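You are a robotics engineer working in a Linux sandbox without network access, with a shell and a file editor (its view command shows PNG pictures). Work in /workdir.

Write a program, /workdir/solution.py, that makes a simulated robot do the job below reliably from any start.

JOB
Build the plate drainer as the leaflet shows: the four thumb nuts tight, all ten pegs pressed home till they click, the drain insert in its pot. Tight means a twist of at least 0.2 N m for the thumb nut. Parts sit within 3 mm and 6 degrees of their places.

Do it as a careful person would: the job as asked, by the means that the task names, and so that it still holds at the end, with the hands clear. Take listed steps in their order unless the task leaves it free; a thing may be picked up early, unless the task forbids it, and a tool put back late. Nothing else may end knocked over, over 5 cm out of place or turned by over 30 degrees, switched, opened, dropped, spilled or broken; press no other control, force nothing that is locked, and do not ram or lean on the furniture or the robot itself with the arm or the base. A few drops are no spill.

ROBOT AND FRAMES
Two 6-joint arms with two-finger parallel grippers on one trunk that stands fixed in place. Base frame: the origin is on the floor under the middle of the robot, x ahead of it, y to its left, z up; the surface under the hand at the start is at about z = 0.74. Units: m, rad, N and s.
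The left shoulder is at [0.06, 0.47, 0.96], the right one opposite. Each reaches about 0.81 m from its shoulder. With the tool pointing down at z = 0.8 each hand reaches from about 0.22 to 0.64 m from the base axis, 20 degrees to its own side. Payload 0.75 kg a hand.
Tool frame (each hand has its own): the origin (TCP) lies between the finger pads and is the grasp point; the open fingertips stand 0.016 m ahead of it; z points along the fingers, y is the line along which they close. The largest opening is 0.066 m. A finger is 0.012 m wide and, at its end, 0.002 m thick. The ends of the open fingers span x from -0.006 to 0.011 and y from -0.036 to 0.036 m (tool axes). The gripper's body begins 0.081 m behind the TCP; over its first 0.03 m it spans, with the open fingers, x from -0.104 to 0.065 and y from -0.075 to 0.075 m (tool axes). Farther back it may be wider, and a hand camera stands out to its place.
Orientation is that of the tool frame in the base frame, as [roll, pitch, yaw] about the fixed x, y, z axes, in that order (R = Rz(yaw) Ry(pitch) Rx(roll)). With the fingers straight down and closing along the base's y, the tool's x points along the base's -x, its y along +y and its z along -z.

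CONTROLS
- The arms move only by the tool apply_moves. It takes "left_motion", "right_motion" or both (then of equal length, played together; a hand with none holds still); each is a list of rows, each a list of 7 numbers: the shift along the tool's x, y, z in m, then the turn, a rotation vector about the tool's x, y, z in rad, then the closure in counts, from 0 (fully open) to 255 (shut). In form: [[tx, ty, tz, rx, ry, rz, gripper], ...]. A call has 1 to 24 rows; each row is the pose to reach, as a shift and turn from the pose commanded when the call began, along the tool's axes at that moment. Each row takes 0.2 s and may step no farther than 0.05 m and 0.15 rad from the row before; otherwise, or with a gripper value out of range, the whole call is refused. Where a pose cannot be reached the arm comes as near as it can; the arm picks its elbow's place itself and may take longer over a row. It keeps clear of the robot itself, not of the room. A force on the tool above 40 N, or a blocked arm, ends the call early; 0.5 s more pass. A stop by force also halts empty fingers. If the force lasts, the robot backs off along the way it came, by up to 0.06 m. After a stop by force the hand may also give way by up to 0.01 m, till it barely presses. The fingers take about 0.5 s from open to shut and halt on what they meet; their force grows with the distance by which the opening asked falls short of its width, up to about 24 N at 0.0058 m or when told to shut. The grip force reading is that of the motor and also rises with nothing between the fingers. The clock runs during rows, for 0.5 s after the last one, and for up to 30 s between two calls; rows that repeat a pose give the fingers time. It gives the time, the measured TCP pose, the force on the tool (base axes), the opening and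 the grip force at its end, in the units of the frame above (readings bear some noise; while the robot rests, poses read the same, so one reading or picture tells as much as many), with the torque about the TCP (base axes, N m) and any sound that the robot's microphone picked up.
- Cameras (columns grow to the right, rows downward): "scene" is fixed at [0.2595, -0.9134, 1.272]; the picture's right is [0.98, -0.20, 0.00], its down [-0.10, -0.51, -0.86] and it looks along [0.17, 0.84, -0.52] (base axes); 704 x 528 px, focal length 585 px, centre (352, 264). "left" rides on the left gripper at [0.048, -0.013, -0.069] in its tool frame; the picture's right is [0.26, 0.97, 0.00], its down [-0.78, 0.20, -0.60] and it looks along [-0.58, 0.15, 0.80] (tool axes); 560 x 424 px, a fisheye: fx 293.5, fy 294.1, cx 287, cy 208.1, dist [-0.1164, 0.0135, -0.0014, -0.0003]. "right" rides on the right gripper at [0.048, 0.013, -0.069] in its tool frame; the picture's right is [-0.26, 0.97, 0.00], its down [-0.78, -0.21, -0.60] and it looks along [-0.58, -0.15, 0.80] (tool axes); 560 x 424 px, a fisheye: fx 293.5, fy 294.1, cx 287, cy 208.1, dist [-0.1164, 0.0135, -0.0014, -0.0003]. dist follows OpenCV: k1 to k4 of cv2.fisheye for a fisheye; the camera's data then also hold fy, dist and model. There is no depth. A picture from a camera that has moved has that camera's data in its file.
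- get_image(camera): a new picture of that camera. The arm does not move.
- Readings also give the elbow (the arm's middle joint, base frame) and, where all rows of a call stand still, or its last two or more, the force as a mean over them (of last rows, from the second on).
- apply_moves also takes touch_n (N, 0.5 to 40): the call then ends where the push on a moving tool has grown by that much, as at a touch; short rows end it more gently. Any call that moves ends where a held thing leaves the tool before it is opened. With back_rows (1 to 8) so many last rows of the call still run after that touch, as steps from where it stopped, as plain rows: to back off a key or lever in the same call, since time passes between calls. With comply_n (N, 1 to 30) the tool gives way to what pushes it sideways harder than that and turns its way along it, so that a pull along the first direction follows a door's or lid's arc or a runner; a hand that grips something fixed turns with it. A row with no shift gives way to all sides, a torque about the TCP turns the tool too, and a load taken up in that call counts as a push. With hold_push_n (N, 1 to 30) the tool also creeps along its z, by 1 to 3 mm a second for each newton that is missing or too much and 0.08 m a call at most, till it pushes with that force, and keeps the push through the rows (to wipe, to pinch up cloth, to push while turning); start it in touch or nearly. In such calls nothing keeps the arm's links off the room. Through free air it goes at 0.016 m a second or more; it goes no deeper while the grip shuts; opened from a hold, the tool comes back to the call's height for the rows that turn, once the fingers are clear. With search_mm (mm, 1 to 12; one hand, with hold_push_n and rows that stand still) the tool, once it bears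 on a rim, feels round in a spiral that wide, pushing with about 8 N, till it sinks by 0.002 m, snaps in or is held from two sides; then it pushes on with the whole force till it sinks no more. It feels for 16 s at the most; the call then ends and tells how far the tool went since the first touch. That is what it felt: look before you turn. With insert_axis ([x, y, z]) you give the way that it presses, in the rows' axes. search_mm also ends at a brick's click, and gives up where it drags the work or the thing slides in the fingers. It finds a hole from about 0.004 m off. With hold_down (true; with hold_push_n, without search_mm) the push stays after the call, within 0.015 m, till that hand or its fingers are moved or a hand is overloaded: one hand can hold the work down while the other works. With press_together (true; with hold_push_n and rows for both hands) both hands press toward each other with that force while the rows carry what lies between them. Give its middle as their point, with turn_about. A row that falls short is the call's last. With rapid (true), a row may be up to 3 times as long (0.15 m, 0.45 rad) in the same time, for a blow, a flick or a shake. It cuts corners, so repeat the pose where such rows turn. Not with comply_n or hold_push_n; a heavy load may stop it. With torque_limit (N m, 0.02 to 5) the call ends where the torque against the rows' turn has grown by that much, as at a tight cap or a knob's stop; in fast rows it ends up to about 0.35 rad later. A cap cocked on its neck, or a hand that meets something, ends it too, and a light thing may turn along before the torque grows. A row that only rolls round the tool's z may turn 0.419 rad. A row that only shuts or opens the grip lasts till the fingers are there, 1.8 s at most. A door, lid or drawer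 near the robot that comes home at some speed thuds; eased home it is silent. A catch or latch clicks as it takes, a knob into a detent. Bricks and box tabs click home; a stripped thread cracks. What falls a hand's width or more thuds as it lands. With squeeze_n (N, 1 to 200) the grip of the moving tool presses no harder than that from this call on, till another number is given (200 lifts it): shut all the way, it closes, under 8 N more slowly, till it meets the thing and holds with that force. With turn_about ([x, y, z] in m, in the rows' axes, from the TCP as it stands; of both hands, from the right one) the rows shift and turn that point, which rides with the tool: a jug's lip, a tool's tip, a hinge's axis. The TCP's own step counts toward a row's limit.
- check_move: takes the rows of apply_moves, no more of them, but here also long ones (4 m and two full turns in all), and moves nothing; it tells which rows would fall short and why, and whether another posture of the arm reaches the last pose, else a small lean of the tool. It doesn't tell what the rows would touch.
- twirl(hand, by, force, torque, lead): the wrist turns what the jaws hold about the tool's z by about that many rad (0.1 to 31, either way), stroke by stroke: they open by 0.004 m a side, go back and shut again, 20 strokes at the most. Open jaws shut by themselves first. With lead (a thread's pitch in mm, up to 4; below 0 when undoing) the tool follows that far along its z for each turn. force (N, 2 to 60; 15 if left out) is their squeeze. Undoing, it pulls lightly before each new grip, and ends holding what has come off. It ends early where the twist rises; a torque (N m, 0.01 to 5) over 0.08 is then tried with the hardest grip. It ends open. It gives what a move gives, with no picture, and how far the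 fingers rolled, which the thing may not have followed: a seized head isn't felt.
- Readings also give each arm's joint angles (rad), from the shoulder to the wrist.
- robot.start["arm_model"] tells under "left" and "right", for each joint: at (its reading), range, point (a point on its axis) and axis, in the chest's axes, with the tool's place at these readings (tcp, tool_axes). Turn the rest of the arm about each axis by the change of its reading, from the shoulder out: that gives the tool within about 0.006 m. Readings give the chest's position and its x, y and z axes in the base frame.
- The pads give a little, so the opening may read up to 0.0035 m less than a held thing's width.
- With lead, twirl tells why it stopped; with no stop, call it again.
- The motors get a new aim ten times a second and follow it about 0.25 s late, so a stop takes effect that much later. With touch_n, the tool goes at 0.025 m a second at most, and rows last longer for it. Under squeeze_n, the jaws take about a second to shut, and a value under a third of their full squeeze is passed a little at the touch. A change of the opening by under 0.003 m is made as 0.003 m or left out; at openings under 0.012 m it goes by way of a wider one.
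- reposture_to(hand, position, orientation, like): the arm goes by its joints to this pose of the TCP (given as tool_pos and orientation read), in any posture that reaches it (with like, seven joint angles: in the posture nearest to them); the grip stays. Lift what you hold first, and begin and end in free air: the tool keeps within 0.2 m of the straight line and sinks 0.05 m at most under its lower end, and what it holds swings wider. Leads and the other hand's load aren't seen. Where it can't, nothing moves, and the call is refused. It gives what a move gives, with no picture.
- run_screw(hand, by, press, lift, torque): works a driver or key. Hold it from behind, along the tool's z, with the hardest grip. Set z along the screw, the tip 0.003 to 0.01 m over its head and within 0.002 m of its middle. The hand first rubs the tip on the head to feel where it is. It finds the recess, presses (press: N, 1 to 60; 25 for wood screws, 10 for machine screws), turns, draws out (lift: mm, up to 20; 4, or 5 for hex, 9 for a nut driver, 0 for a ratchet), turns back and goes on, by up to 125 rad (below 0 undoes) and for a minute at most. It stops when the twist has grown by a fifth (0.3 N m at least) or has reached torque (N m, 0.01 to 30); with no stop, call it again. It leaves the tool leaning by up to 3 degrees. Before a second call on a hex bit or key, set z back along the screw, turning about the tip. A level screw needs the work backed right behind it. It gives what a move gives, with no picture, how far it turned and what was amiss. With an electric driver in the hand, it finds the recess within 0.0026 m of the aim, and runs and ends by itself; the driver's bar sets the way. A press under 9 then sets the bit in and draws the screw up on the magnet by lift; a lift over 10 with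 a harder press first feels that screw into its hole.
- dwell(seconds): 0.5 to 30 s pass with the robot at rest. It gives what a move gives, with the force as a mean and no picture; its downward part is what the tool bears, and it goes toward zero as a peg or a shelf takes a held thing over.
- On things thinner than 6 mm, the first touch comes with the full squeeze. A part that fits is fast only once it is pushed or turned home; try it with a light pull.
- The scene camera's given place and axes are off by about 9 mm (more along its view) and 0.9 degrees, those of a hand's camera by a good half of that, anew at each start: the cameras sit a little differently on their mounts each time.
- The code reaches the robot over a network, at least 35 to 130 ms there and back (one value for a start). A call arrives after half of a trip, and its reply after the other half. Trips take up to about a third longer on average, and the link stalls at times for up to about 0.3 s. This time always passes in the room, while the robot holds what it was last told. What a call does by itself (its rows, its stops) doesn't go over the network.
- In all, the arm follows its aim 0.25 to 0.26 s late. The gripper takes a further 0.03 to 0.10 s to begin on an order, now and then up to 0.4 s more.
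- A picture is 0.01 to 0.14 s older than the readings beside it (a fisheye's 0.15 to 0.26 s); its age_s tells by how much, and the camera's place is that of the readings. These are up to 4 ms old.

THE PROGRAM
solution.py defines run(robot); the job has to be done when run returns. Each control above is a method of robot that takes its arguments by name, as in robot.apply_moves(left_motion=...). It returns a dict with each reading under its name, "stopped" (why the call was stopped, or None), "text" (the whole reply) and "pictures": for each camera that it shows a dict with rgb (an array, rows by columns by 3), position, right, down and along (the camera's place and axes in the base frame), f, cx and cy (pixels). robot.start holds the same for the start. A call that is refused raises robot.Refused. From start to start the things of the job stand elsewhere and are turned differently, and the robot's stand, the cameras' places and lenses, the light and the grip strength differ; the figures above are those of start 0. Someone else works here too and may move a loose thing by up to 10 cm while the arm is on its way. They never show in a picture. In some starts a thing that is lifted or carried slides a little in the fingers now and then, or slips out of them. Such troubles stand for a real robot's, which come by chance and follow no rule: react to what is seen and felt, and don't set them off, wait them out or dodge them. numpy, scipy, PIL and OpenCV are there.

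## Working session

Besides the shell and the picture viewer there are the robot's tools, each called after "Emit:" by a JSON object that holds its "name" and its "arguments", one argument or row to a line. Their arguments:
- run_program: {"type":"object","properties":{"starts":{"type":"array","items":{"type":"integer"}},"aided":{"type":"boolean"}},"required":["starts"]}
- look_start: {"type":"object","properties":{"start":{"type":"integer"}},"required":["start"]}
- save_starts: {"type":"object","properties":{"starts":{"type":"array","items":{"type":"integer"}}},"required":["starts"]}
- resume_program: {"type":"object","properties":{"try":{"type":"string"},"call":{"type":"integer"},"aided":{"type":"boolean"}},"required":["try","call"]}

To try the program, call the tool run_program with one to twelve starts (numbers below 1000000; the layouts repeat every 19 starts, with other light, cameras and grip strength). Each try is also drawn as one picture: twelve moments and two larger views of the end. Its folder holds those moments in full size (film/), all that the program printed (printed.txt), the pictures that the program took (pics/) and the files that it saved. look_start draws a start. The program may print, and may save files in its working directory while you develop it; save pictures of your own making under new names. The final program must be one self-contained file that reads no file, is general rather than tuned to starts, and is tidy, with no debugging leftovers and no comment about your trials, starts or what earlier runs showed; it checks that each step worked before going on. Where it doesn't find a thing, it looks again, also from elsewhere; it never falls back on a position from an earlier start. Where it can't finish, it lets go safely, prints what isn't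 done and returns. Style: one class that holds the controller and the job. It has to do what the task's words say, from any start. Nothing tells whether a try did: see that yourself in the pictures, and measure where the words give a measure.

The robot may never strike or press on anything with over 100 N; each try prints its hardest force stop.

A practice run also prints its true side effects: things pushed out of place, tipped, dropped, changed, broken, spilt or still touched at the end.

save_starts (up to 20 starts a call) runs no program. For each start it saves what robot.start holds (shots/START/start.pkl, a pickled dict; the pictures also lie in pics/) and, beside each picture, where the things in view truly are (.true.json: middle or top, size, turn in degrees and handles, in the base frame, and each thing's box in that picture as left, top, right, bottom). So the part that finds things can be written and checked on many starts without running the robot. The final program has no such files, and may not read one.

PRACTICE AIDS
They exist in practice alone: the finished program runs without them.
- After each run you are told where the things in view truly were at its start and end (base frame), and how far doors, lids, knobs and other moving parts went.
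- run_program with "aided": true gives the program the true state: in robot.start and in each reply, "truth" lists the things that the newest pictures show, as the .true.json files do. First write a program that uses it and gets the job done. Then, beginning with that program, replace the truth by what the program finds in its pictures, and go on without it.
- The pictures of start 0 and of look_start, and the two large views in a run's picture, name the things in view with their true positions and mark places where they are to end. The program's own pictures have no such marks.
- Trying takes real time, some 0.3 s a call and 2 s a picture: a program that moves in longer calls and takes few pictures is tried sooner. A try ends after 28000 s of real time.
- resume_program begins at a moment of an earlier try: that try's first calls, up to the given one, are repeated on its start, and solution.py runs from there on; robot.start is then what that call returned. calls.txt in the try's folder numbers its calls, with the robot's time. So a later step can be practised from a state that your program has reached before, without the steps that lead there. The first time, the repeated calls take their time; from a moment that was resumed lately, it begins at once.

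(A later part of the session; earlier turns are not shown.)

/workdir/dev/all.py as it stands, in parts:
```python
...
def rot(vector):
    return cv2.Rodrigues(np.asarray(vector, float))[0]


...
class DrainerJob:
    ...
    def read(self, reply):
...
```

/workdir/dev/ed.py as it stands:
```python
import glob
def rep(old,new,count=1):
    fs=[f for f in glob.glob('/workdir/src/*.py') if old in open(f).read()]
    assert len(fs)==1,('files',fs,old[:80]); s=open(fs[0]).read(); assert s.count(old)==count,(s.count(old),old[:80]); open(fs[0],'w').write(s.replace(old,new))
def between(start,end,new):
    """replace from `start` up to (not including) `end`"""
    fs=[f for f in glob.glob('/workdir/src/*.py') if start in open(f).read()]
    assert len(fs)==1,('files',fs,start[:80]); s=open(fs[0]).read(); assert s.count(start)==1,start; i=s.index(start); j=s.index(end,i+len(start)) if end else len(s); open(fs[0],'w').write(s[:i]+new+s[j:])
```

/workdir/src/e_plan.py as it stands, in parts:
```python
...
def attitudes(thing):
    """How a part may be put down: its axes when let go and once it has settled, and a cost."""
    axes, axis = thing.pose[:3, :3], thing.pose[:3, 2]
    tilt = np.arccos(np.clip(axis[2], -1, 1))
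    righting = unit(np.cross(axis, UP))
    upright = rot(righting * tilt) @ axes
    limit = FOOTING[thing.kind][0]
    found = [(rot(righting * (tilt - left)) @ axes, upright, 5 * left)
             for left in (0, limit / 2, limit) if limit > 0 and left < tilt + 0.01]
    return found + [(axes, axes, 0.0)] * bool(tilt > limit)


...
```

```bash
cd /workdir && sed -n 381,680p src/f_job.py
```

```text
        old, pose = self.base.pose, frame((*pose[:2, 3], TABLE), rot(UP * heading(pose[:, 0])))
        for thing in self.things:
            if outside_base(old, thing.pose[:3, 3]) < 0 and all(thing is not arm.held for arm in self.arms):
                thing.pose = pose @ inverse(old) @ thing.pose
        self.base.pose = pose

    def sight_loose(self, thing, view):
        """Checks that a loose part lies where it was, and refines its pose."""
        tilt = 0.015 if lean(thing.pose) < 0.03 else 0.06
        result = self.sight(thing, view, [0.003, 0.003, 0.0015, tilt, tilt, 0.04], (14, 8, 4))
        if result.score < 0.38 or result.count < 20:
            raise InterruptedError(thing)
        thing.pose = result.pose

    def sight_held(self, arm, view, foot=False):
        """Refines where the held part lies in the hand. Tells whether it was seen there.

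        A peg swivels easily between the pads, so its foot is looked for along the whole swing.
        """
        own = [Record(lens=view.lens, rgb=view.rgb, cover=view.hand, camera=arm.mount)]
        parts, doubt = SHAPES[arm.held.kind], [0.002, 0.0007, 0.002, 0.02, 0.05, 0.02]
        pads = np.array([0.003, 0, 0.008])
        best = None
        for x, z, pitch in [(0, 0, 0)] + list(product((-0.004, 0.004), (0, 0.006), (-0.12, 0.12))):
            result = fit(parts, shift(x, 0, z) @ spin(y=pitch) @ arm.in_hand, own, doubt, (16, 8, 4), pads)
            if best is None or result.score > best.score + 0.03:
                best = result
            if best.score > 0.6:
                break
        seen = best.score > 0.3
        if foot and seen:
            best = max((fit(parts + [FOOT], frame(pads) @ spin(y=pitch) @ frame(-pads) @ best.pose, own, doubt,
                            about=pads) for pitch in np.arange(-0.5, 0.51, 0.05)), key=lambda result: result.score)
            seen = best.scores[-1] > 0.33
        if seen:
            arm.in_hand = best.pose
            arm.held.pose = arm.pose @ arm.in_hand
        return seen

    def look_round(self, place):
        """Pictures of a place from three sides."""
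        arm = min(self.arms, key=lambda arm: size(place[:2] - arm.root[:2, 3]))
        outward = place[:2] - arm.root[:2, 3]
        over = arm.root[:2, 3] + unit(outward) * np.clip(size(outward), 0.25, 0.57)
        land, views = self.land(), []
        arm.opening = 0.066
        for turn in (-1.5, 0, 1.5):
            poses = np.array([frame((*over, z), pointing(heading(outward) + turn, 0.2, heading(outward)))
                              for z in (0.9, 0.94, 0.98, 1.02)])
            clear = clearance(land.wide, poses, np.r_[BODY, fingers(0.066)]) > 0.03
            self.travel(arm, poses[np.argmax(clear) if clear.any() else -1])
            views.append(self.look(arm))
        return views

    def search(self, kind, last_seen):
        """Looks for a part of a kind that is not accounted for: where it last was, then everywhere."""
        places = [np.array([self.edge + ahead, y]) for ahead in (0.1, 0.27) for y in (-0.45, -0.15, 0.15, 0.45)]
        views = []
        for place in [last_seen[:2]] + sorted(places, key=lambda place: size(place - last_seen[:2])):
            views += self.look_round(place)
            self.sight_base(views[-2])
            found = discover(kind, 1, views[-9:], self.things, self.ground, 0.56)
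            if found:
                break
        else:
            found = discover(kind, 1, views, self.things, self.ground, 0.4)
        if not found:
            raise LookupError(f"a {kind} was not found")
        self.things += found

    def persist(self, step, *arguments):
        """Tries a step. If a part goes astray in it, that part is looked for and the step gives None."""
        try:
            return step(*arguments)
        except InterruptedError as astray:
            thing, = astray.args
        self.things = [other for other in self.things if other is not thing]
        return self.search(thing.kind, thing.pose[:3, 3])

    # ------------------------------------------------------------ handling

    def pick(self, thing, way):
        """Takes a part up, after a look from close by."""
        arm = way.arm
        arm.opening = 0.066 if thing.kind != "peg" else 0.05
        self.travel(arm, raised(thing.pose @ way.tool, 0.042))
        self.sight_loose(thing, self.look(arm))
        tool = thing.pose @ way.tool
        arm.opening = way.grip.opening
        self.settle(arm, raised(tool, 0.03), 0.0015)
        if not (self.move(arm, [tool], step=0.012) and self.grip(arm, 0)
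                and abs(arm.width - way.grip.width + 0.0015) < 0.0045):
            self.let_go(arm, way.grip.opening)
            raise InterruptedError(thing)
        slip = carry(inverse(arm.pose), tool[:3, 3]) * [1, 0, 1]
        arm.held, arm.hold, arm.in_hand, arm.source = thing, way.grip, shift(*slip) @ way.held, thing.pose
        self.move(arm, [raised(arm.pose, 0.04 if thing.kind == "peg" else 0.025)], step=0.008)

    def let_go(self, arm, opening):
        """Opens the fingers and draws them back."""
        arm.held = None
        self.grip(arm, opening)
        if not arm.in_step:
            self.reposture(arm, arm.pose)
        back = arm.pose @ shift(z=-0.015)
        self.move(arm, [back, raised(back, 0.03)], step=0.015)

    def put_down(self, arm, released, rested):
        """Sets the held part down at a pose, and sees how it has come to rest."""
        thing = arm.held
        tool = released @ inverse(arm.in_hand)
        self.travel(arm, raised(tool, 0.025))
        self.sight_held(arm, self.look(arm))
        pose = resting(thing.kind, released[:3, 3], tool[:3, :3] @ arm.in_hand[:3, :3],
                       underside(thing.kind, released))
        self.move(arm, [pose @ inverse(arm.in_hand)], step=0.008)
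        thing.pose = frame((*thing.pose[:2, 3], rested[2, 3]), rested[:3, :3])
        self.let_go(arm, arm.hold.width + 0.016)
        self.sight_loose(thing, self.look(arm))

    def best_staging(self, thing, takes, ends, keep_out=False):
        """The best of the promising ways to put a part down that pass a full check."""
        land, passed = self.land(thing), []
        for plan in staging(self.arms, thing, takes, ends, land, self.allowed & ~np.bool_(keep_out))[:1500]:
            take = plan.take
            if any(size(plan.rested[:3, 3] - other.rested[:3, 3]) < 0.01 and other.total < np.inf for other in passed):
                continue
            tool = raised(plan.released @ inverse(take.held), 0.004 * bool(take.arm.held))
            plan.total = plan.cost + cheapest(take.arm, tool[None], take.grip.width + 0.016, land)[0]
            if plan.total < np.inf:
                then = ways(self.arms, thing.kind, plan.rested, land, lambda arm: ends[arm.name])
                plan.total += then[0].cost if then else 30 if plan.direct else 0
                passed.append(plan)
                if len(passed) == 8:
                    break
        return min(passed, key=lambda plan: plan.total, default=None)

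    def takes(self, thing, without=None):
        """The ways to take a part up with any grip; if there are none, those that leave less room."""
        def any_grip(_):
            return GRIPS[thing.kind]

        others = [other for other in self.things if other is not thing and other is not without]
        return (ways(self.arms, thing.kind, thing.pose, self.land(without), any_grip)
                or ways(self.arms, thing.kind, thing.pose,
                        lenient(relief(self.ground, others), 0.006 if thing.kind == "nut" else 0.002), any_grip, True))

    def restage(self, thing, ends=None, keep_out=False):
        """Moves a part to a better place and rights it as far as one grip allows. Tells whether it could."""
        if ends is None:
            seat = next(seat for seat in self.open_seats + seats() if seat.kind == thing.kind)
            ends = endings(self.arms, seat.kind, self.place @ seat.pose, relief(self.ground, []))
        takes = self.takes(thing)
        plan = takes and self.best_staging(thing, takes, ends, keep_out)
        if plan:
            self.pick(thing, plan.take)
            self.put_down(plan.take.arm, plan.released, plan.rested)
        return bool(plan)

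    def make_room(self, thing, keep_out=False):
        """Moves away a loose neighbour of a part that the hand cannot get at, or else looks at it again."""
        def hindrance(other):
            return not self.takes(thing, other), size(other.pose[:2, 3] - thing.pose[:2, 3]) - other.pose[2, 3]

        near = [other for other in self.loose() if other is not thing
                and size(other.pose[:2, 3] - thing.pose[:2, 3]) < 0.2]
        keep_out = keep_out | (np.hypot(GRID_X - thing.pose[0, 3], GRID_Y - thing.pose[1, 3]) < 0.2)
        if not any(self.restage(other, keep_out=keep_out) for other in sorted(near, key=hindrance)):
            raise InterruptedError(thing)

    def shove_off(self, thing, keep_out):
        if not self.restage(thing, keep_out=keep_out):
            self.make_room(thing, keep_out)

    def set_aside(self, arm, ends):
        """Puts the held part down where it can be taken afresh."""
        take = Record(arm=arm, grip=arm.hold, held=arm.in_hand, cost=0.0)
        plan = self.best_staging(arm.held, [take], ends) or Record(released=arm.source, rested=arm.source)
        self.put_down(arm, plan.released, plan.rested)

    def swivel(self, arm, tilt):
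        """Stands the held peg on its foot and swings the hand round its cap, to another tilt."""
        def swung(pose, cap, angle):
            return pose @ frame(cap) @ spin(y=angle) @ frame(-cap)

        land, cap = self.land(arm.held), carry(arm.in_hand, [0, 0, 0.031])
        angle = hand_tilt(arm.in_hand) - tilt
        spots = level_spots(land, self.allowed, 0.03, 0.03, 0)
        stands = np.array([shift(x, y, z + 0.0425) @ turn for x, y, z, _ in spots for turn in TURNINGS["peg"][::2]])
        tools = stands @ inverse(arm.in_hand)
        extra = (strain(arm, swung(tools, cap, -angle)) + np.repeat(spots[:, 3], 12)
                 + 3 * size(stands[:, :2, 3] - arm.pose[:2, 3]))
        cost, index = cheapest(arm, tools, arm.hold.width, land, extra)
        if cost == np.inf:
            return
        self.travel(arm, raised(tools[index], 0.02))
        self.move(arm, [raised(tools[index], -0.007)], step=0.008)
        start = raised(arm.pose, -0.0045)
        self.move(arm, [swung(start, cap, -angle * share) for share in np.arange(1, 9) / 8])
        arm.in_hand = swung(np.eye(4), cap, angle) @ arm.in_hand
        self.move(arm, [raised(arm.pose, 0.02)])

    # ------------------------------------------------------------ drawing the base near

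    def work_place(self):
        """Where the base is in reach of both upright hands: at the table's edge, between the boards."""
        def merit(pose):
            room = [outside_base(pose, carry(board.pose, SKINS["board"][::7])).min() for board in self.of_kind("board")]
            return min(room + [0.008]) - 0.2 * abs(pose[1, 3] + 0.015)

        return max((frame((max(self.edge + 0.08, 0.38), y, TABLE), rot(-UP * np.pi / 2))
                    for y in np.arange(-0.06, 0.06, 0.002)), key=merit)

    def bring_base(self):
        """Clears the way, and slides the base to the work place. With parts on it, it may be farther off."""
        goal, laden = self.place, any(thing.seat for thing in self.things)
        for _ in range(16):
            miss = gap(self.base.pose, goal) / (4 if laden else 1)
            if size(miss[:2]) < 0.008 and abs(miss[5]) < 0.05:
                return
            path = [self.base.pose] + between(self.base.pose, [goal], 0.02, 0.04)
            margins = [(min(outside_base(pose, carry(thing.pose, SKINS[thing.kind][::5])).min() for pose in path), thing)
                       for thing in self.loose()]
            margin, nearest = min(margins, key=lambda pair: pair[0], default=(1.0, None))
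            holds = margin > 0.006 and self.rim_holds(path)
            if holds:
                self.drag(goal, holds)
                continue
            if margin > 0.006 and laden:
                return
            if margin > 0.006:
                nearest = min(margins, key=lambda pair: pair[0] - 0.08 * (pair[1].kind in ("pot", "insert")))[1]
            grid = np.dstack([GRID_X, GRID_Y, GRID_X])
            sweep = np.min([outside_base(pose, grid) for pose in path], 0)
            self.persist(self.shove_off, nearest, sweep < (0.12 if nearest.kind in ("pot", "insert") else 0.025))
        raise LookupError("the base could not be drawn near")

    def rim_holds(self, path):
        """For each arm, a tool pose on its own half of the base's near rim that is free all along a path."""
        holds, land = [], self.land(self.base)
        for arm in self.arms:
            tools = np.array([shift(-arm.side * u, -0.083, 0.0105) @ spin(z=end) @ spin(y=tilt) @ frame(axes=DOWN)
                              @ shift(-0.004, 0, -0.0145)
                              for u in np.arange(0.09, 0.145, 0.01) for end in (0, np.pi)
                              for tilt in (0, 0.15, -0.15, 0.3, -0.3, -0.45)])
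            cost = np.array([0 if (arm.side * carry(tool, BODY)[:, 0]).max() < -0.018 else np.inf for tool in tools])
            for pose in path[::2] + path[-1:]:
                free = ((clearance(land.wide, pose @ tools, BODY) > 0.008)
                        & (clearance(land.tight, pose @ tools, fingers(0.02)[::2]) > 0))
                cost = np.maximum(cost, np.where(free, strain(arm, pose @ tools), np.inf))
            if cost.min() == np.inf:
                return None
            holds.append(tools[cost.argmin()])
        return holds

    def drag(self, goal, holds):
        """Slides the base by its near rim, with one hand toward each end."""
        for arm, hold in zip(self.arms, holds):
            arm.opening = 0.05
            self.cross(arm, raised(self.base.pose @ hold, 0.05))
        for arm, hold in zip(self.arms, holds):
            expected = self.base.pose
            seen = self.sight_base(self.look(arm))
            if seen is None or size(gap(expected, seen)[:2]) > 0.012:
                self.let_go_both()
                self.find_base()
                return
            arm.opening = 0.02
            self.settle(arm, raised(seen @ hold, 0.02), 0.002)
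            self.move(arm, [seen @ hold], step=0.008)
        for arm in self.arms:
            self.grip(arm, 0)
        path = between(self.base.pose, [goal], 0.012, 0.03)
        self.move_both([[pose @ inverse(self.base.pose) @ arm.pose for pose in path] for arm in self.arms])
        self.shift_base(goal)
        self.let_go_both()
        if all(self.sight_base(self.look(arm)) is None for arm in self.arms):
            self.find_base()

    def let_go_both(self):
        for arm in self.arms:
            self.grip(arm, max(arm.opening, 0.02))
        self.move_both([between(arm.pose, [raised(arm.pose, 0.07)], 0.02, 0.1) for arm in self.arms])

    def find_base(self):
        """Looks for the base from three sides, anywhere near where it last was."""
        views = self.look_round(self.base.pose[:3, 3])
        guesses = [self.base.pose] + [pose for view in views for pose in spot_base(view, self.base.pose, 0.13, 0.8)]
        for view in views:
            cover_up(view, [thing for thing in self.things if thing.kind in HOLDS])
        result = best_fit(SHAPES["base"], guesses, views, [0.01, 0.01, 0.002, 0.01, 0.01, 0.05], (24, 12, 6, 4))
        if result.score < 0.45:
            raise LookupError("the base was lost from sight")
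        self.shift_base(result.pose)
```

```bash
cd /workdir && cat src/g_fit.py
```

```text
    # ------------------------------------------------------------ starting parts on their seats

    def aim(self, seat, view):
        """A seat's pose as a view has it, from the thing that receives the new part."""
        base = self.sight_base(view)
        goal = (self.base.pose if base is None else base) @ seat.pose
        hosts = self.of_kind({"peg": "rail", "insert": "pot"}.get(seat.kind))
        host = min((thing for thing in hosts if thing.seat), default=None,
                   key=lambda thing: size(thing.seat.pose[:3, 3] - seat.pose[:3, 3]))
        cover_up(view, [thing for thing in self.things if thing is not host and thing.kind in HOLDS])
        if host:
            guess = goal @ inverse(seat.pose) @ host.seat.pose
            best = max((fit(SHAPES[host.kind], raised(guess, height), [view], [0.002] * 3 + [0.008] * 3, (8, 4, 4),
                            carry(goal, [0, 0, -0.03])) for height in (0, 0.002, -0.002)), key=lambda some: some.score)
            if best.score > 0.45 and best.count > 40:
                base = best.pose @ inverse(host.seat.pose)
                goal = base @ seat.pose
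                if host.kind == "rail":
                    self.shift_base(base)
        return None if base is None else goal

    def tool_for(self, arm, goal, near):
        """The tool pose, nearest to a given one, that puts the held part at a goal."""
        kind, part = arm.held.kind, near @ arm.in_hand
        if kind == "nut":
            axes = rot(np.cross(near[:3, 2], -UP)) @ near[:3, :3]
            return frame(goal[:3, 3] - axes @ arm.in_hand[:3, 3], axes)
        if kind in ROUND:
            axes = Rotation.align_vectors([goal[:3, 2]], [part[:3, 2]])[0].as_matrix() @ part[:3, :3]
            return frame(goal[:3, 3], axes) @ inverse(arm.in_hand)
        return goal @ spin(z=np.pi * (goal[:3, 0] @ part[:3, 0] < 0)) @ inverse(arm.in_hand)

    def aside(self, seat):
        """The shift toward the base's middle from which a bar does not hide its studs."""
        across = seat.pose[:3, 1] * np.sign(seat.pose[:3, 1] @ seat.pose[:3, 3])
        return frame(-0.035 * (seat.kind not in ROUND) * self.base.pose[:3, :3] @ across)

    def line_up(self, arm, seat, tool, touched):
        """Brings the held part over its seat. Gives the tool pose that would seat it, as seen from there.

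        A picture leaves some doubt along the line of sight; where the part has touched, that is settled.
        """
        height, blind = seat.depth + (0.007 if seat.kind == "peg" else 0.011), 0
        for _ in range(5):
            hover = self.aside(seat) @ raised(tool, height + 0.012 * blind)
            miss = gap(arm.pose, hover)
            if size(miss[:2]) > 0.005 or abs(miss[2]) > 0.004 or size(miss[3:]) > 0.035:
                self.move(arm, [raised(arm.pose, max(miss[2], 0)), hover], step=0.008)
            view = self.look(arm)
            seen = self.sight_held(arm, view, seat.kind == "peg") or (blind > 1 and seat.kind != "peg")
            goal = self.aim(seat, view) if seen else None
            if goal is None:
                blind += 1
                if blind > 2:
                    break
                continue
            if touched is not None and seat.kind in ROUND:
                line = carry(goal @ sole(seat.kind), UP * seat.depth) - view.camera[:3, 3]
                error = (touched @ arm.in_hand)[2, 3] - goal[2, 3] - seat.depth
                goal = frame(line / line[2] * np.clip(error, -0.003, 0.003)) @ goal
            tool, earlier = self.tool_for(arm, goal, tool), tool
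            miss = gap(earlier, tool)
            if backward(inverse(arm.root) @ tool)[1][0] > 0.597:
                break
            if size(miss[:2]) < 0.005 and size(miss[3:]) < 0.05:
                if blind or seat.kind not in ROUND:
                    self.move(arm, [raised(tool, seat.depth + 0.008)])
                return tool
        return None

    def trim(self, arm, tool, point, with_roll):
        """Sets waist and wrist so that a bow takes a point of the hand to where a tool pose has it."""
        joints, axes = [0, 1, 4] + [5] * with_roll, [0, 1, 2] + [5] * with_roll
        for _ in range(5):
            slopes = (leverage(arm.joints, point) * np.c_[[1, 1, 1, 0, 0, 0.1]])[np.ix_(axes, joints)]
            miss = (gap(arm.pose @ point, tool @ point) * [1, 1, 1, 0, 0, 0.1])[axes]
            turn = np.zeros(6)
            turn[joints] = np.linalg.solve(slopes.T @ slopes + 1e-4 * np.eye(len(joints)), slopes.T @ miss)
            turn[joints] *= np.abs(turn[joints]) * size(slopes.T) > 0.0006
            turn[1] = 0
            if not turn.any() or not self.jog(arm, turn):
                break
            self.learn(arm, 0.25)

    def enter(self, arm, seat, tool, out, across):
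        """Tries the held part on its seat, a little off its aim. Tells whether it found its way in."""
        outward = unit((tool[:3, 3] - arm.root[:3, 3]) * [1, 1, 0])
        mouth = frame(out * outward + across * np.cross(UP, outward)) @ raised(tool, seat.depth)
        self.trim(arm, mouth, arm.in_hand @ sole(seat.kind), seat.kind not in ROUND)
        self.bow(arm, 0.005 - self.inside(arm, seat, tool), 2)
        for count in range(5 * (seat.kind == "peg")):
            before = self.inside(arm, seat, tool)
            self.bow(arm, 0.008 + 0.0012 * count, 4 + count)
            if not min(before + 0.0005, 0.003) < self.inside(arm, seat, tool) < 0.0072:
                break
        return self.inside(arm, seat, tool) > {"nut": 0.0006, "peg": 0.0055}.get(seat.kind, 0.0025)

    @staticmethod
    def inside(arm, seat, tool):
        """How far the held part is below the mouth of its seat."""
        return (tool @ arm.in_hand)[2, 3] + seat.depth - arm.held.pose[2, 3]

    def wiggle(self, arm):
        """Circles the held part in a small spiral, by the wrist alone."""
        angles = np.arange(1, 13) * 2 * np.pi / 5.6
        radii = np.linspace(0.001, 0.003, 12) / size(arm.in_hand[:3, 3] + UP * HAND)
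        centre = arm.command
        self.send([(arm, [centre @ shift(z=-HAND) @ spin(r * np.cos(a), r * np.sin(a)) @ shift(z=HAND)
                          for r, a in zip(radii, angles)] + [centre])])

    def sink(self, arm, tool):
        """Slides a part that has found its way in down to a tool pose. Tells whether it got there."""
        for _ in range(3 + int((arm.pose[2, 3] - tool[2, 3]) / 0.012)):
            height = max(tool[2, 3] - 0.002, arm.pose[2, 3] - 0.014)
            self.move(arm, [frame((*arm.pose[:2, 3], height), tool[:3, :3])], step=0.005)
            if arm.pose[2, 3] > height + 0.0045:
                self.wiggle(arm)
            if arm.pose[2, 3] < tool[2, 3] + 0.0025:
                return True
        return False

    def lodge(self, arm, seat, tool):
        """Gets a part that has found its way in so far that it can be let go. Tells whether it was."""
        thing, goal = arm.held, self.base.pose @ seat.pose
        if seat.kind == "nut":
            start = arm.joints[5]
            self.roll(arm, ROLL_LIMIT - start, lead=THREAD, torque_limit=0.14)
            if self.inside(arm, seat, tool) > 0.0048:
                self.roll(arm, start - arm.joints[5], lead=THREAD)
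                return False
            arm.held, thing.pose = None, raised(goal, 0.005)
            return True
        if seat.kind == "peg":
            depth = (tool @ arm.in_hand)[2, 3] + seat.depth
            sunk = self.sight_held(arm, self.look(arm)) and thing.pose[2, 3] < depth - 0.0045
        else:
            sunk = self.sink(arm, tool)
        if sunk:
            thing.pose = raised(goal, thing.pose[2, 3] - goal[2, 3])
            self.let_go(arm, arm.hold.width + 0.012)
        return sunk

    def start(self, arm, seat):
        """Brings the held part to its seat and starts it there. Tells whether it did."""
        goal = self.base.pose @ seat.pose
        tools = goal @ TURNINGS[seat.kind] @ inverse(arm.in_hand)
        cost, index = cheapest(arm, shift(z=0.003) @ tools, arm.hold.width + 0.002, self.land(arm.held))
        if cost == np.inf or (seat.kind == "peg" and hand_tilt(arm.in_hand) < -0.75):
            return False
        tool, touched = self.tool_for(arm, goal, tools[index]), None
        self.travel(arm, self.aside(seat) @ raised(tool, seat.depth + 0.024))
        for offset in PECKS:
            tool = self.line_up(arm, seat, tool, touched)
            if tool is None:
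                break
            self.heard = ""
            if self.enter(arm, seat, tool, *offset) and self.lodge(arm, seat, tool):
                return True
            depth = self.inside(arm, seat, tool)
            touched = arm.pose if depth < 0.0025 else None
            if depth > 0.004:
                self.move(arm, [raised(arm.pose, depth + 0.008)], step=0.006)
            else:
                self.bow(arm, -depth - 0.008)
        return False

    def fit_in(self, arm, seat, ends):
        """Starts the held part on its seat, or else puts it down and makes sure of the base."""
        tilts = [grip.tilt for grip in ends[arm.name] if grip.seats and seat.kind == "peg"]
        for tilt in tilts[:1] * 3:
            if self.start(arm, seat):
                return
            self.swivel(arm, tilt)
        if not self.start(arm, seat):
            self.set_aside(arm, ends)
            self.find_base()
            self.bring_base()

    def fetch(self, seat, stuck):
        """Takes the handiest loose part of its kind to a seat, or else to a place where it is handier.

        Parts that have fallen over or onto the base come first, if the hand can get at them.
        """
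        kind, land = seat.kind, self.land()
        loose = [thing for thing in self.of_kind(kind) if not thing.seat]
        if not loose:
            return self.search(kind, self.base.pose[:3, 3])
        fallen = [thing for thing in loose if (outside_base(self.base.pose, thing.pose[:3, 3]) < 0
                                               or (kind == "peg" and lean(thing.pose) > 0.5)) and self.takes(thing)]
        loose = sorted(stuck or fallen or loose, key=lambda thing: size(thing.pose[:2, 3] - self.base.pose[:2, 3]))
        ends = endings(self.arms, kind, self.base.pose @ seat.pose, land)
        options = [(way, thing) for thing in loose
                   for way in ways(self.arms, kind, thing.pose, land, lambda arm: ends[arm.name])[:1]]
        if not options:
            loose.sort(key=lambda thing: lean(thing.pose))
            return any(self.restage(thing, ends) for thing in loose) or self.make_room(loose[0])
        way, thing = min(options, key=lambda option: option[0].cost)
        self.pick(thing, way)
        return self.fit_in(way.arm, seat, ends)

    # ------------------------------------------------------------ making parts fast

    def standing(self, arm, thing, seat):
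        """Looks how high over its seat a part stands, from farther off too if need be."""
        tilt = {"nut": 0.005, "peg": 0.05}.get(seat.kind, 0.02)
        for _ in range(2):
            view = self.look(arm)
            goal = self.aim(seat, view)
            if goal is not None:
                cover_up(view, [other for other in self.things if other is not thing and other.kind in HOLDS])
                best = max((fit(SHAPES[seat.kind], raised(goal, height), [view], [0.001, 0.001, 0.002, tilt, tilt, 0.01],
                                (14, 8, 4), (goal @ sole(seat.kind))[:3, 3] + UP * seat.depth)
                            for height in np.arange(0, seat.depth, 0.004)), key=lambda result: result.score)
                if best.score > 0.38 and size(best.pose[:2, 3] - goal[:2, 3]) < 0.0045:
                    thing.pose = best.pose
                    return best.pose[2, 3] - goal[2, 3]
            self.move(arm, [raised(arm.pose, 0.03)])
        raise InterruptedError(thing)

    def hand_over(self, thing, opening):
        """The arm that is over a part, or is brought there."""
        place = thing.pose[:3, 3]
        arm = min(self.arms, key=lambda arm: size(arm.pose[:2, 3] - place[:2]))
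        if size(arm.pose[:2, 3] - place[:2]) > 0.04:
            arm = min(self.arms, key=lambda arm: size(arm.root[:2, 3] - place[:2]))
            arm.opening = opening
            top = carry(thing.pose, SKINS[thing.kind])[:, 2].max()
            self.travel(arm, frame((*place[:2], top + 0.04), pointing(heading(place - arm.root[:3, 3]))))
        return arm

    def roll(self, arm, angle, step=0.41, lead=0.0, **options):
        """Turns the hand about its axis, along a thread of the given lead, and lets it come to rest."""
        count = int(abs(angle) / step) + 1
        shares = np.r_[1:count + 1, count, count] / count
        return self.play([(arm, np.outer(shares * angle, [0, 0, lead / (2 * np.pi), 0, 0, 1]))], **options)

    def stroke(self, arm, step):
        """Turns the nut in the fingers as far as the wrist goes. Tells whether it became tight."""
        for _ in range(10):
            room = ROLL_LIMIT - arm.joints[5]
            if room < 0.1 or arm.width < 0.021:
                break
            free = self.roll(arm, min(room, 20 * step), step, THREAD, torque_limit=0.14)
            if (not free or arm.twist > 0.16) and self.tighten(arm):
                return True
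        if arm.width < 0.021:
            self.move(arm, [raised(arm.pose, 0.025)])
        return False

    def tighten(self, arm):
        """Turns on in small steps while the nut resists, bearing down so that the base stays put."""
        twists = []
        while len(twists) < 14 and arm.joints[5] < ROLL_LIMIT + 0.05 and arm.width > 0.021:
            self.move(arm, [arm.pose @ spin(z=0.085)], push=5)
            twists.append(arm.twist)
            if len(twists) > 1 and max(twists[-2:]) < 0.12:
                break
            if sum(twist > 0.3 for twist in twists) > 1 or sum(twist > 0.26 for twist in twists) > 5:
                return True
        return False

    def screw(self, nut, seat):
        """Runs a nut down its stud, with a fresh look and grip for each stroke, till it is tight.

        The strokes make the base creep, so it is drawn back by the nut in between.
        """
        arm = self.hand_over(nut, 0.046)
        for _ in range(16):
            self.grip(arm, 0.046)
            self.roll(arm, -ROLL_LIMIT - arm.joints[5])
            left = self.standing(arm, nut, seat)
            axes = rot(np.cross(arm.pose[:3, 2], -UP)) @ arm.pose[:3, :3]
            tool = frame(nut.pose[:3, 3] + UP * max(0.007, 0.0105 - left), axes) @ shift(-0.002, -0.0012)
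            self.settle(arm, tool, 0.0015)
            self.grip(arm, 0)
            if self.stroke(arm, 0.41 if left > 0.002 else 0.15):
                self.let_go(arm, 0.04)
                return self.standing(arm, nut, seat) < 0.003
            creep = (self.place @ seat.pose)[:2, 3] - nut.pose[:2, 3]
            if left < 0.004 and size(creep) > 0.007 and arm.width > 0.021:
                before = arm.pose[:2, 3]
                self.move(arm, [shift(*unit(creep) * 0.008) @ arm.pose], step=0.004)
                self.shift_base(shift(*arm.pose[:2, 3] - before) @ self.base.pose)
        self.let_go(arm, 0.04)
        return False

    def pressing(self, peg):
        """The arm and the tool pose with which shut fingertips touch the top of a peg's cap."""
        dome, land, options = carry(peg.pose, [0, 0, 0.0365]), self.land(peg), []
        for arm in self.arms:
            outward = heading(dome - arm.root[:3, 3])
            turns_and_tilts = np.array(list(product((0, 0.5, -0.5, 1.5, -1.5), (0, 0.1, 0.2, 0.3))))
            tools = np.array([frame(dome, pointing(outward + turn, tilt, outward)) @ shift(-0.004, 0, -0.0218)
                              for turn, tilt in turns_and_tilts])
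            cost, index = cheapest(arm, tools, 0.004, land, np.abs(turns_and_tilts) @ (0.2, 4))
            options.append((cost + 2 * (size(arm.pose[:2, 3] - dome[:2]) > 0.06), arm, tools[index]))
        return min(options, key=lambda option: option[0])[1:]

    def press(self, peg, seat):
        """Pushes a peg down by its cap, ever harder, till it clicks."""
        for attempt in range(3):
            arm, tool = self.pressing(peg)
            arm.opening = 0.036
            self.travel(arm, raised(tool, 0.022))
            left = self.standing(arm, peg, seat)
            if left < (0.007 if self.clicked() else 0.002 if attempt else -1):
                return True
            tool = frame(carry(peg.pose, [0, 0, 0.0365]), tool[:3, :3]) @ shift(-0.004, 0, -0.0218)
            self.grip(arm, 0)
            self.settle(arm, raised(tool, 0.005), 0.0012)
            for push in (3, 9, 14, 19, 24, 29):
                height = min(arm.pose[2, 3] - 0.002, tool[2, 3] - left + 0.003)
                self.move(arm, [frame((*tool[:2, 3], height), tool[:3, :3])], step=0.004, push=push, wait=2)
                if self.clicked() or arm.pose[2, 3] < tool[2, 3] - left - 0.006:
                    break
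            self.move(arm, [raised(arm.pose, 0.02)])
            peg.pose = self.base.pose @ seat.pose
        return False

    def clicked(self):
        return "snap" in self.heard or "click" in self.heard

    def check(self, thing, seat):
        """Sees that a part which only has to lie in its place does so."""
        return self.standing(self.hand_over(thing, 0.05), thing, seat) < (0.005 if seat.kind in ROUND else 0.003)

    def install(self, seat):
        """Fills one seat."""
        make_fast = {"nut": self.screw, "peg": self.press}.get(seat.kind, self.check)
        failures = 0
        for _ in range(14):
            goal = self.base.pose @ seat.pose
            started = [thing for thing in self.of_kind(seat.kind)
                       if size(thing.pose[:2, 3] - goal[:2, 3]) < 0.006 and lean(thing.pose) < 0.15]
            if not started or (failures == 2 and seat.kind != "nut"):
                self.persist(self.fetch, seat, started)
                failures = 0
                continue
            fast = self.persist(make_fast, started[0], seat)
            if fast:
                started[0].pose, started[0].seat = self.base.pose @ seat.pose, seat
                return
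            failures += fast is not None
        raise LookupError(f"the {seat.name} could not be fitted")

    def prepare(self):
        """Surveys the table, from other angles too if need be, and takes stock of it."""
        views = []
        for swerve in (0, -20):
            views += self.survey(swerve)
            self.calibrate(views)
            if self.base:
                self.read(self.robot.dwell(seconds=0.5))
                return self.take_stock(views)
        raise LookupError("the drainer's base was not found")

    def retire(self, arm):
        """Puts down what a hand still holds, and takes it clear of the work."""
        troubles = (InterruptedError, self.robot.Refused)
        with suppress(*troubles):
            if arm.held:
                self.set_aside(arm, {other.name: [] for other in self.arms})
        with suppress(*troubles):
            self.park(arm)

    def run(self):
        try:
            self.prepare()
            while self.open_seats:
                self.bring_base()
                self.install(self.open_seats[0])
                self.open_seats.pop(0)
        except (LookupError, self.robot.Refused) as trouble:
            print(f"Stopped: {trouble}. Not done:", ", ".join(seat.name for seat in self.open_seats))
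        for arm in sorted(self.arms, key=lambda arm: not arm.held):
            self.retire(arm)


def run(robot):
    DrainerJob(robot).run()
```

```bash
cd /workdir && cp -r src /tmp/src_ctx11a && cat > dev/e1.py <<'EOF'
exec(open('/workdir/dev/ed.py').read())
rep('''    return found + [(axes, axes, 0.0)] * bool(tilt > limit)
''', '''    if thing.kind in ("peg", "pot") and tilt > 0.9:
        level = rot(righting * (tilt - np.pi / 2)) @ axes
        return found + [(level, level, 0.0), (axes, level, 1.0)]
    return found + [(axes, axes, 0.0)] * bool(tilt > limit)
''')
EOF
./py dev/e1.py && python3 build.py && cat build.py && cat dev/sm dev/lg && ls dev ex
```

```text
2104 lines
import sys,glob
src=''.join(open(f).read() for f in sorted(glob.glob('/workdir/src/*.py')))
if sys.argv[1:]!=['final']:
    cfg=eval('dict(%s)'%','.join(sys.argv[1:]))
    src+='\n\nCFG = %r\n'%cfg+open('/workdir/dev/harness.py').read()
compile(src,'solution.py','exec'); open('/workdir/solution.py','w').write(src); print(len(src.splitlines()),'lines')
#!/bin/bash
# sm RUN : one line per seat
python3 - "$@" <<'PY'
import sys,re,glob
for run in sys.argv[1:]:
  for d in sorted(glob.glob('/workdir/runs/'+run+'*')):
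    print('==',d.split('/')[-1]); cur='';t=0;t0=0; items=[]
    for l in open(d+'/log.txt'):
        s=l.strip()
        m=re.match(r'#(\d+) ([\d.]+)',s)
        if m: t=float(m[2]); n=m[1]
        if s.startswith('CHECKPOINT'): ck=s.split()[1]
        if s.startswith('> install') or (s.startswith('> bring_base') and not cur):
            if cur: items.append(cur+' %ds'%(t-t0))
            nm=re.sub(r'peg (\d) of the (\w)\w+ row',r'p\2\1',s[2:].replace('install ','')); cur='[%s] %s:'%(ck,nm); t0=t
        for k,c in (('> restage',' RESTAGE'),('> set_aside',' ASIDE'),('> search',' SEARCH'),('> swivel',' SWIVEL'),('> make_room',' ROOM'),('> find_base',' FINDBASE'),('> drag',' d'),('< enter True','+'),('< enter False','-'),('< lodge False','L'),('> wiggle','w'),('> tighten','t'),('< press False',' PF'),('< screw False',' SF'),('< check False',' CF'),('< line_up None',' LU'),('REFUSED',' REFUSED'),('Traceback',' TRACE')):
            if s.startswith(k): cur+=c
        if s.startswith('> pick'): cur+=' '+s.split()[4][0].upper()+s.split()[5][1:]+('r' if s.split()[6]!='r0.0' else '')
        if '= ASTRAY' in s: cur+=' !'+s.split()[1]
        if s.startswith('- standing') and 'nut' in s: cur+='.'
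        if 'HEARD' in s: cur+='<'+s.split('HEARD ')[1][:14]+'>'
        if ' STOP ' in s and 'torque' not in s and 'twist' not in s: cur+='{'+n+' '+s.split(' STOP ')[1][16:60]+'}'
        if ' SHORT ' in s: cur+='{'+n+' short}'
    items.append(cur+' %ds'%(t-t0)); print(' | '.join(items))
PY
#!/bin/bash
# lg RUN FROMPATTERN [lines] : compact log
awk -v p="$2" '$0~p{f=1} f' /workdir/runs/$1/log.txt | grep -v -e '^ *<' -e '> travel' -e '> let_go' -e '> wiggle' -e '^ *look #' | sed 's/^ *//; s/ app / /; s/ q5=/ q/; s/, /,/g' | sed -e ':a' -e 'N;$!ba' -e 's/\ne(/ e(/g' | cut -c1-${4:-150} | head -${3:-60}
dev:
__pycache__
all.py
ba0.pkl
ba0.py
cache
cal.py
ctl.py
data.py
det.py
dims.py
e1.py
ed.py
ex1.py
fit0.pkl
fit0.py
fr.pkl
harness.py
jl.py
kin.py
lagfit.py
lg
lib0.py
lm.py
load.py
mark_a.pkl
mark_b.pkl
mkcache.py
off.py
old_geo.py
ov.py
plot.py
rl.py
rp.py
sheet.py
sm
survey_script.py
t1.py
t10.py
t11.py
t12.py
t13.py
t14.py
t15.py
t2.py
t3.py
t4.py
t5.py
t6.py
t7.py
t8.py
t9.py
top.py
truth.py
vt.py

ex:
body.py
drop.py
land.py
nut.py
peck.py
seek.py
x.py
```

Emit:
{"name": "run_program", "arguments": {
  "starts": [39,43,46,49]
}}

```text
start 39: the program ran to its end; ended at 2442 s after 1832 calls; force stops 0; side effects: none; picture: runs/044_start39/film.png
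truly, at the start (base frame, m): drainer base middle [0.474, -0.011, 0.764], turned -91.0 degrees; short bearer middle [0.297, 0.088, 0.748], turned -96.0 degrees; peg rail middle [0.431, 0.315, 0.759], turned -4.0 degrees; short bearer middle [0.349, 0.238, 0.758], turned -23.0 degrees; peg rail middle [0.468, 0.458, 0.756], turned 133.0 degrees; cutlery pot middle [0.335, -0.159, 0.78], turned 166.0 degrees; drain insert middle [0.314, -0.439, 0.79], turned -164.0 degrees; thumb nut middle [0.273, -0.342, 0.752], turned 93.0 degrees; thumb nut middle [0.596, -0.11, 0.747], turned 17.0 degrees; thumb nut middle [0.513, -0.222, 0.757], turned 5.0 degrees; thumb nut middle [0.515, -0.357, 0.757], turned -89.0 degrees; plate peg middle [0.375, -0.229, 0.792], turned -90.0 degrees; plate peg middle [0.375, -0.267, 0.792], turned -90.0 degrees; plate peg middle [0.375, -0.305, 0.792], turned -90.0 degrees; plate peg middle [0.375, -0.343, 0.792], turned -90.0 degrees; plate peg middle [0.375, -0.381, 0.792], turned -90.0 degrees
truly, at the end (base frame, m): drainer base middle [0.376, -0.015, 0.764], turned -90.0 degrees; short bearer middle [0.376, -0.082, 0.754], turned 0.0 degrees; peg rail middle [0.431, 0.315, 0.759], turned -4.0 degrees; short bearer middle [0.375, 0.127, 0.754], turned 0.0 degrees; peg rail middle [0.507, 0.484, 0.749], turned 0.0 degrees; cutlery pot middle [0.411, -0.493, 0.78], turned -172.0 degrees; drain insert middle [0.314, -0.439, 0.79], turned -164.0 degrees; thumb nut middle [0.273, -0.342, 0.752], turned 93.0 degrees; thumb nut middle [0.596, -0.11, 0.747], turned 17.0 degrees; thumb nut middle [0.513, -0.222, 0.757], turned 5.0 degrees; thumb nut middle [0.515, -0.357, 0.757], turned -89.0 degrees; plate peg middle [0.375, -0.229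, 0.792], turned -90.0 degrees; plate peg middle [0.375, -0.267, 0.792], turned -90.0 degrees; plate peg middle [0.375, -0.305, 0.792], turned -90.0 degrees; plate peg middle [0.375, -0.343, 0.792], turned -90.0 degrees; plate peg middle [0.375, -0.381, 0.792], turned -90.0 degrees
Stopped: the far rail could not be fitted. Not done: far rail, near rail, far right nut, near right nut, far left nut, near left nut, peg 1 of the far row, peg 2 of the far row, peg 3 of the far row, peg 4 of the far row, peg 5 of the far row, peg 1 of the near row, peg 2 of the near row, peg 3 of the near row, peg 4 of the near row, peg 5 of the near row, pot, insert
calls 1832 sim 2442 wall 4547

start 43: the program ran to its end; ended at 715 s after 471 calls; force stops 6, the hardest at 47 N; side effects: none; picture: runs/044_start43/film.png
truly, at the start (base frame, m): drainer base middle [0.52, -0.065, 0.764], turned -93.0 degrees; short bearer middle [0.318, 0.121, 0.755], turned -83.0 degrees; peg rail middle [0.461, 0.254, 0.759], turned 3.0 degrees; short bearer middle [0.637, 0.257, 0.753], turned 95.0 degrees; peg rail middle [0.472, 0.403, 0.756], turned -67.0 degrees; cutlery pot middle [0.67, -0.36, 0.785], turned -62.0 degrees; drain insert middle [0.496, -0.504, 0.79], turned 54.0 degrees; thumb nut middle [0.38, -0.245, 0.75], turned -155.0 degrees; thumb nut middle [0.511, -0.437, 0.757], turned -144.0 degrees; thumb nut middle [0.646, -0.18, 0.747], turned -169.0 degrees; thumb nut middle [0.399, -0.466, 0.75], turned 70.0 degrees; plate peg middle [0.425, -0.279, 0.792], turned -90.0 degrees; plate peg middle [0.425, -0.317, 0.792], turned -90.0 degrees; plate peg middle [0.425, -0.355, 0.792], turned -90.0 degrees; plate peg middle [0.425, -0.393, 0.792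], turned -90.0 degrees; plate peg middle [0.425, -0.431, 0.792], turned -90.0 degrees
truly, at the end (base frame, m): drainer base middle [0.485, -0.11, 0.764], turned -99.0 degrees; short bearer middle [0.475, -0.175, 0.754], turned -9.0 degrees; peg rail middle [0.446, -0.066, 0.771], turned -99.0 degrees; short bearer middle [0.506, 0.03, 0.754], turned 172.0 degrees; peg rail middle [0.535, -0.079, 0.771], turned 81.0 degrees; cutlery pot middle [0.675, -0.373, 0.785], turned -42.0 degrees; drain insert middle [0.5, -0.525, 0.79], turned 48.0 degrees; thumb nut middle [0.43, -0.293, 0.747], turned -175.0 degrees; thumb nut middle [0.519, -0.182, 0.787], turned 68.0 degrees; thumb nut middle [0.613, -0.16, 0.747], turned -168.0 degrees; thumb nut middle [0.41, -0.519, 0.75], turned 60.0 degrees; plate peg middle [0.426, -0.33, 0.792], turned -86.0 degrees; plate peg middle [0.43, -0.367, 0.792], turned -86.0 degrees; plate peg middle [0.433, -0.405, 0.792], turned -86.0 degrees; plate peg middle [0.436, -0.443, 0.792], turned -86.0 degrees; plate peg middle [0.439, -0.481, 0.792], turned -86.0 degrees
Stopped: the far right nut could not be fitted. Not done: far right nut, near right nut, far left nut, near left nut, peg 1 of the far row, peg 2 of the far row, peg 3 of the far row, peg 4 of the far row, peg 5 of the far row, peg 1 of the near row, peg 2 of the near row, peg 3 of the near row, peg 4 of the near row, peg 5 of the near row, pot, insert
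calls 471 sim 715 wall 1452

start 46: the program ran to its end; ended at 1736 s after 1141 calls; force stops 6, the hardest at 47 N; side effects: none; picture: runs/044_start46/film.png
truly, at the start (base frame, m): drainer base middle [0.536, -0.049, 0.764], turned -92.0 degrees; short bearer middle [0.343, 0.047, 0.748], turned 133.0 degrees; peg rail middle [0.494, 0.246, 0.759], turned -1.0 degrees; short bearer middle [0.61, 0.296, 0.758], turned 6.0 degrees; peg rail middle [0.478, 0.376, 0.749], turned 178.0 degrees; cutlery pot middle [0.458, -0.523, 0.78], turned -108.0 degrees; drain insert middle [0.725, -0.394, 0.756], turned 103.0 degrees; thumb nut middle [0.394, -0.195, 0.747], turned 81.0 degrees; thumb nut middle [0.527, -0.49, 0.747], turned -99.0 degrees; thumb nut middle [0.557, -0.404, 0.757], turned -159.0 degrees; thumb nut middle [0.605, -0.247, 0.752], turned -102.0 degrees; plate peg middle [0.425, -0.279, 0.792], turned -90.0 degrees; plate peg middle [0.425, -0.317, 0.792], turned -90.0 degrees; plate peg middle [0.425, -0.355, 0.792], turned -90.0 degrees; plate peg middle [0.425, -0.393, 0.792], turned -90.0 degrees; plate peg middle [0.425, -0.431, 0.792], turned -90.0 degrees
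truly, at the end (base frame, m): drainer base middle [0.39, -0.028, 0.764], turned -92.0 degrees; short bearer middle [0.388, -0.094, 0.754], turned -2.0 degrees; peg rail middle [0.436, 0.01, 0.771], turned -91.0 degrees; short bearer middle [0.394, 0.115, 0.754], turned 179.0 degrees; peg rail middle [0.346, 0.012, 0.771], turned 88.0 degrees; cutlery pot middle [0.386, -0.154, 0.786], turned -52.0 degrees; drain insert middle [0.385, -0.154, 0.8], turned -6.0 degrees; thumb nut middle [0.433, -0.095, 0.787], turned -30.0 degrees; thumb nut middle [0.439, 0.113, 0.787], turned 72.0 degrees; thumb nut middle [0.343, -0.092, 0.787], turned -148.0 degrees; thumb nut middle [0.349, 0.115, 0.787], turned 172.0 degrees; plate peg middle [0.434, -0.055, 0.809], turned -46.0 degrees; plate peg middle [0.346, 0.043, 0.809], turned -18.0 degrees; plate peg middle [0.344, -0.021, 0.809], turned -46.0 degrees; plate peg middle [0.346, 0.011, 0.809], turned 1.0 degrees; plate peg middle [0.344, -0.053, 0.809], turned -31.0 degrees
calls 1141 sim 1736 wall 3386

start 49: the program ran to its end; ended at 1555 s after 1030 calls; force stops 0; side effects: none; picture: runs/044_start49/film.png
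truly, at the start (base frame, m): drainer base middle [0.57, 0.0, 0.764], turned -90.0 degrees; short bearer middle [0.413, 0.117, 0.748], turned -95.0 degrees; peg rail middle [0.513, 0.326, 0.759], turned 6.0 degrees; short bearer middle [0.599, 0.27, 0.758], turned 6.0 degrees; peg rail middle [0.442, 0.446, 0.755], turned -10.0 degrees; cutlery pot middle [0.393, -0.135, 0.78], turned -143.0 degrees; drain insert middle [0.442, -0.453, 0.79], turned 24.0 degrees; thumb nut middle [0.355, -0.216, 0.747], turned 58.0 degrees; thumb nut middle [0.642, -0.23, 0.757], turned 43.0 degrees; thumb nut middle [0.346, -0.024, 0.747], turned -70.0 degrees; thumb nut middle [0.702, -0.331, 0.752], turned -80.0 degrees; plate peg middle [0.475, -0.229, 0.792], turned -90.0 degrees; plate peg middle [0.475, -0.267, 0.792], turned -90.0 degrees; plate peg middle [0.475, -0.305, 0.792], turned -90.0 degrees; plate peg middle [0.475, -0.343, 0.792], turned -90.0 degrees; plate peg middle [0.475, -0.381, 0.792], turned -90.0 degrees
truly, at the end (base frame, m): drainer base middle [0.401, -0.005, 0.764], turned -97.0 degrees; short bearer middle [0.392, -0.071, 0.754], turned -7.0 degrees; peg rail middle [0.451, 0.026, 0.771], turned -98.0 degrees; short bearer middle [0.42, 0.135, 0.754], turned 173.0 degrees; peg rail middle [0.361, 0.038, 0.771], turned -97.0 degrees; cutlery pot middle [0.385, -0.13, 0.786], turned -1.0 degrees; drain insert middle [0.385, -0.129, 0.8], turned 78.0 degrees; thumb nut middle [0.437, -0.077, 0.787], turned 17.0 degrees; thumb nut middle [0.464, 0.13, 0.787], turned 28.0 degrees; thumb nut middle [0.348, -0.065, 0.787], turned 168.0 degrees; thumb nut middle [0.375, 0.141, 0.787], turned -142.0 degrees; plate peg middle [0.357, 0.006, 0.809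], turned -68.0 degrees; plate peg middle [0.369, 0.102, 0.809], turned -172.0 degrees; plate peg middle [0.447, -0.005, 0.809], turned 157.0 degrees; plate peg middle [0.451, 0.026, 0.809], turned 157.0 degrees; plate peg middle [0.459, 0.09, 0.809], turned 173.0 degrees
Stopped: the insert could not be fitted. Not done: insert
calls 1030 sim 1555 wall 3074
```

```bash
cd /workdir && dev/sm 044
```

```text
== 044_start39
[42] bring_base: RESTAGE R-0.52 RESTAGE R-0.26 d 79s | [83] right bearer: R0.00+ 29s | [102] left bearer: L0.00+ 27s | [121] far rail: L-0.26-------------- ASIDE FINDBASE L-0.26-------------- ASIDE FINDBASE L-0.26-------------- ASIDE FINDBASE L-0.26-------------- ASIDE FINDBASE L-0.26-------------- ASIDE FINDBASE L-0.26-------------- ASIDE FINDBASE L-0.26-------------- ASIDE FINDBASE L-0.26-------------- ASIDE FINDBASE L-0.26-------------- ASIDE FINDBASE L-0.26-------------- ASIDE FINDBASE L-0.26-------------- ASIDE FINDBASE L-0.26-------------- ASIDE FINDBASE L-0.26-------------- ASIDE FINDBASE L-0.26-------------- ASIDE FINDBASE 2264s
== 044_start43
[42] bring_base: RESTAGE R-0.52 d 69s | [72] right bearer: R0.00+ 34s | [95] left bearer: RESTAGE L-0.52r L0.00+ 49s | [127] far rail: L-0.26-+ 39s | [155] near rail: L0.00+ 26s | [174] far right nut: R0.00+...... !standing. SEARCH R0.00 LU ASIDE{257  (right hand): the force on the tool passed } !sight_loose SEARCH R0.00 LU ASIDE{283  (right hand): the force on the tool passed } !sight_loose SEARCH R0.00 LU ASIDE{308  (right hand): the force on the tool passed } !sight_loose SEARCH R0.00 LU ASIDE{334  (right hand): the force on the tool passed } !sight_loose SEARCH R0.00 LU ASIDE{359  (right hand): the force on the tool passed } !sight_loose SEARCH R0.00 LU ASIDE{386  (right hand): the force on the tool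 passed } !sight_loose SEARCH RESTAGE R-0.52 RESTAGE R-0.52 RESTAGE R-0.52 RESTAGE R-0.52 RESTAGE R-0.52 RESTAGE R-0.52 455s
== 044_start46
[42] bring_base: RESTAGE R-0.26 RESTAGE R0.00 d 94s | [89] right bearer: R0.00+ 33s | [110] left bearer: L0.26+ 37s | [133] far rail: L-0.26+ 23s | [150] near rail: L0.00+w 28s | [168] far right nut: R0.00-+.......t. 123s | [238] near right nut: R0.00+.......t. 122s | [308] far left nut: RESTAGE R0.66{314  (right hand): the force on the tool passed } SEARCH RESTAGE R0.52 SEARCH RESTAGE R0.66 L0.00-+......t !standing. SEARCH L0.00 LU ASIDE{437  (left hand): the force on the tool passed i} !sight_loose SEARCH L0.00 LU ASIDE{463  (left hand): the force on the tool passed i} !sight_loose SEARCH L0.00 LU ASIDE{491  (left hand): the force on the tool passed i} !sight_loose SEARCH L0.00 LU ASIDE !sight_loose SEARCH L0.00 LU ASIDE{543  (left hand): the force on the tool passed i} !sight_loose SEARCH L0.00 LU ASIDE{569  (left hand): the force on the tool passed i} !sight_loose SEARCH..tt{596  (left hand): the held thing left the tool; }.t. d 499s | [630] near left nut: RESTAGE R-0.85 L0.00+.....t..t. 150s | [723] pf1: R-0.52+<snap> 49s | [754] pf2: R-0.52+<snap> 53s | [786] pf3: R-0.52+<snap> 48s | [819] pf4: R-0.26+<snap> 33s | [844] pf5: R-0.26-+<snap> 45s | [882] pn1: R-0.52-+<snap> 62s | [924] pn2: R-0.26+<snap> 38s | [952] pn3: R-0.26+<snap> 39s | [982] pn4: R0.00+<snap> 41s | [1015] pn5: R0.00+<snap> 46s | [1051] pot: R0.00+ 22s | [1067] insert: RESTAGE R-2.20 RESTAGE R-1.10 R0.00+ CF CF R0.00+ 101s
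== 044_start49
[42] bring_base: RESTAGE R0.52 RESTAGE R0.00 RESTAGE R0.00 d 104s | [98] right bearer: R0.00+ 35s | [119] left bearer: L0.26+ 37s | [141] far rail: L-0.26+ 25s | [159] near rail: L0.00 !sight_loose SEARCH L0.00-------+ 105s | [238] far right nut: R0.00+.......t. 117s | [302] near right nut: R0.00+.......t. 133s | [377] far left nut: RESTAGE R-0.52 L0.00+.......t. 127s | [455] near left nut: RESTAGE R-1.90 !sight_loose SEARCH L0.00+.......t. 155s | [543] pf1: R-0.68+<snap> 57s | [580] pf2: R-0.52+<snap> 49s | [612] pf3: R-0.52+<snap> 54s | [650] pf4: R-0.52+<snap> 43s | [681] pf5: R-0.26+<snap> 39s | [711] pn1: R-0.52+<snap> 49s | [745] pn2: R-0.52+<snap> 57s | [781] pn3: R-0.26+<snap> 59s | [826] pn4: R-0.26+<snap> 35s | [853] pn5: R0.00-+<snap> 59s | [898] pot: R0.00+ 26s | [917] insert: R0.00+ CF CF R0.00+ CF CF R0.00+ CF CF R0.00+ CF CF R0.00+ CF 139s
```

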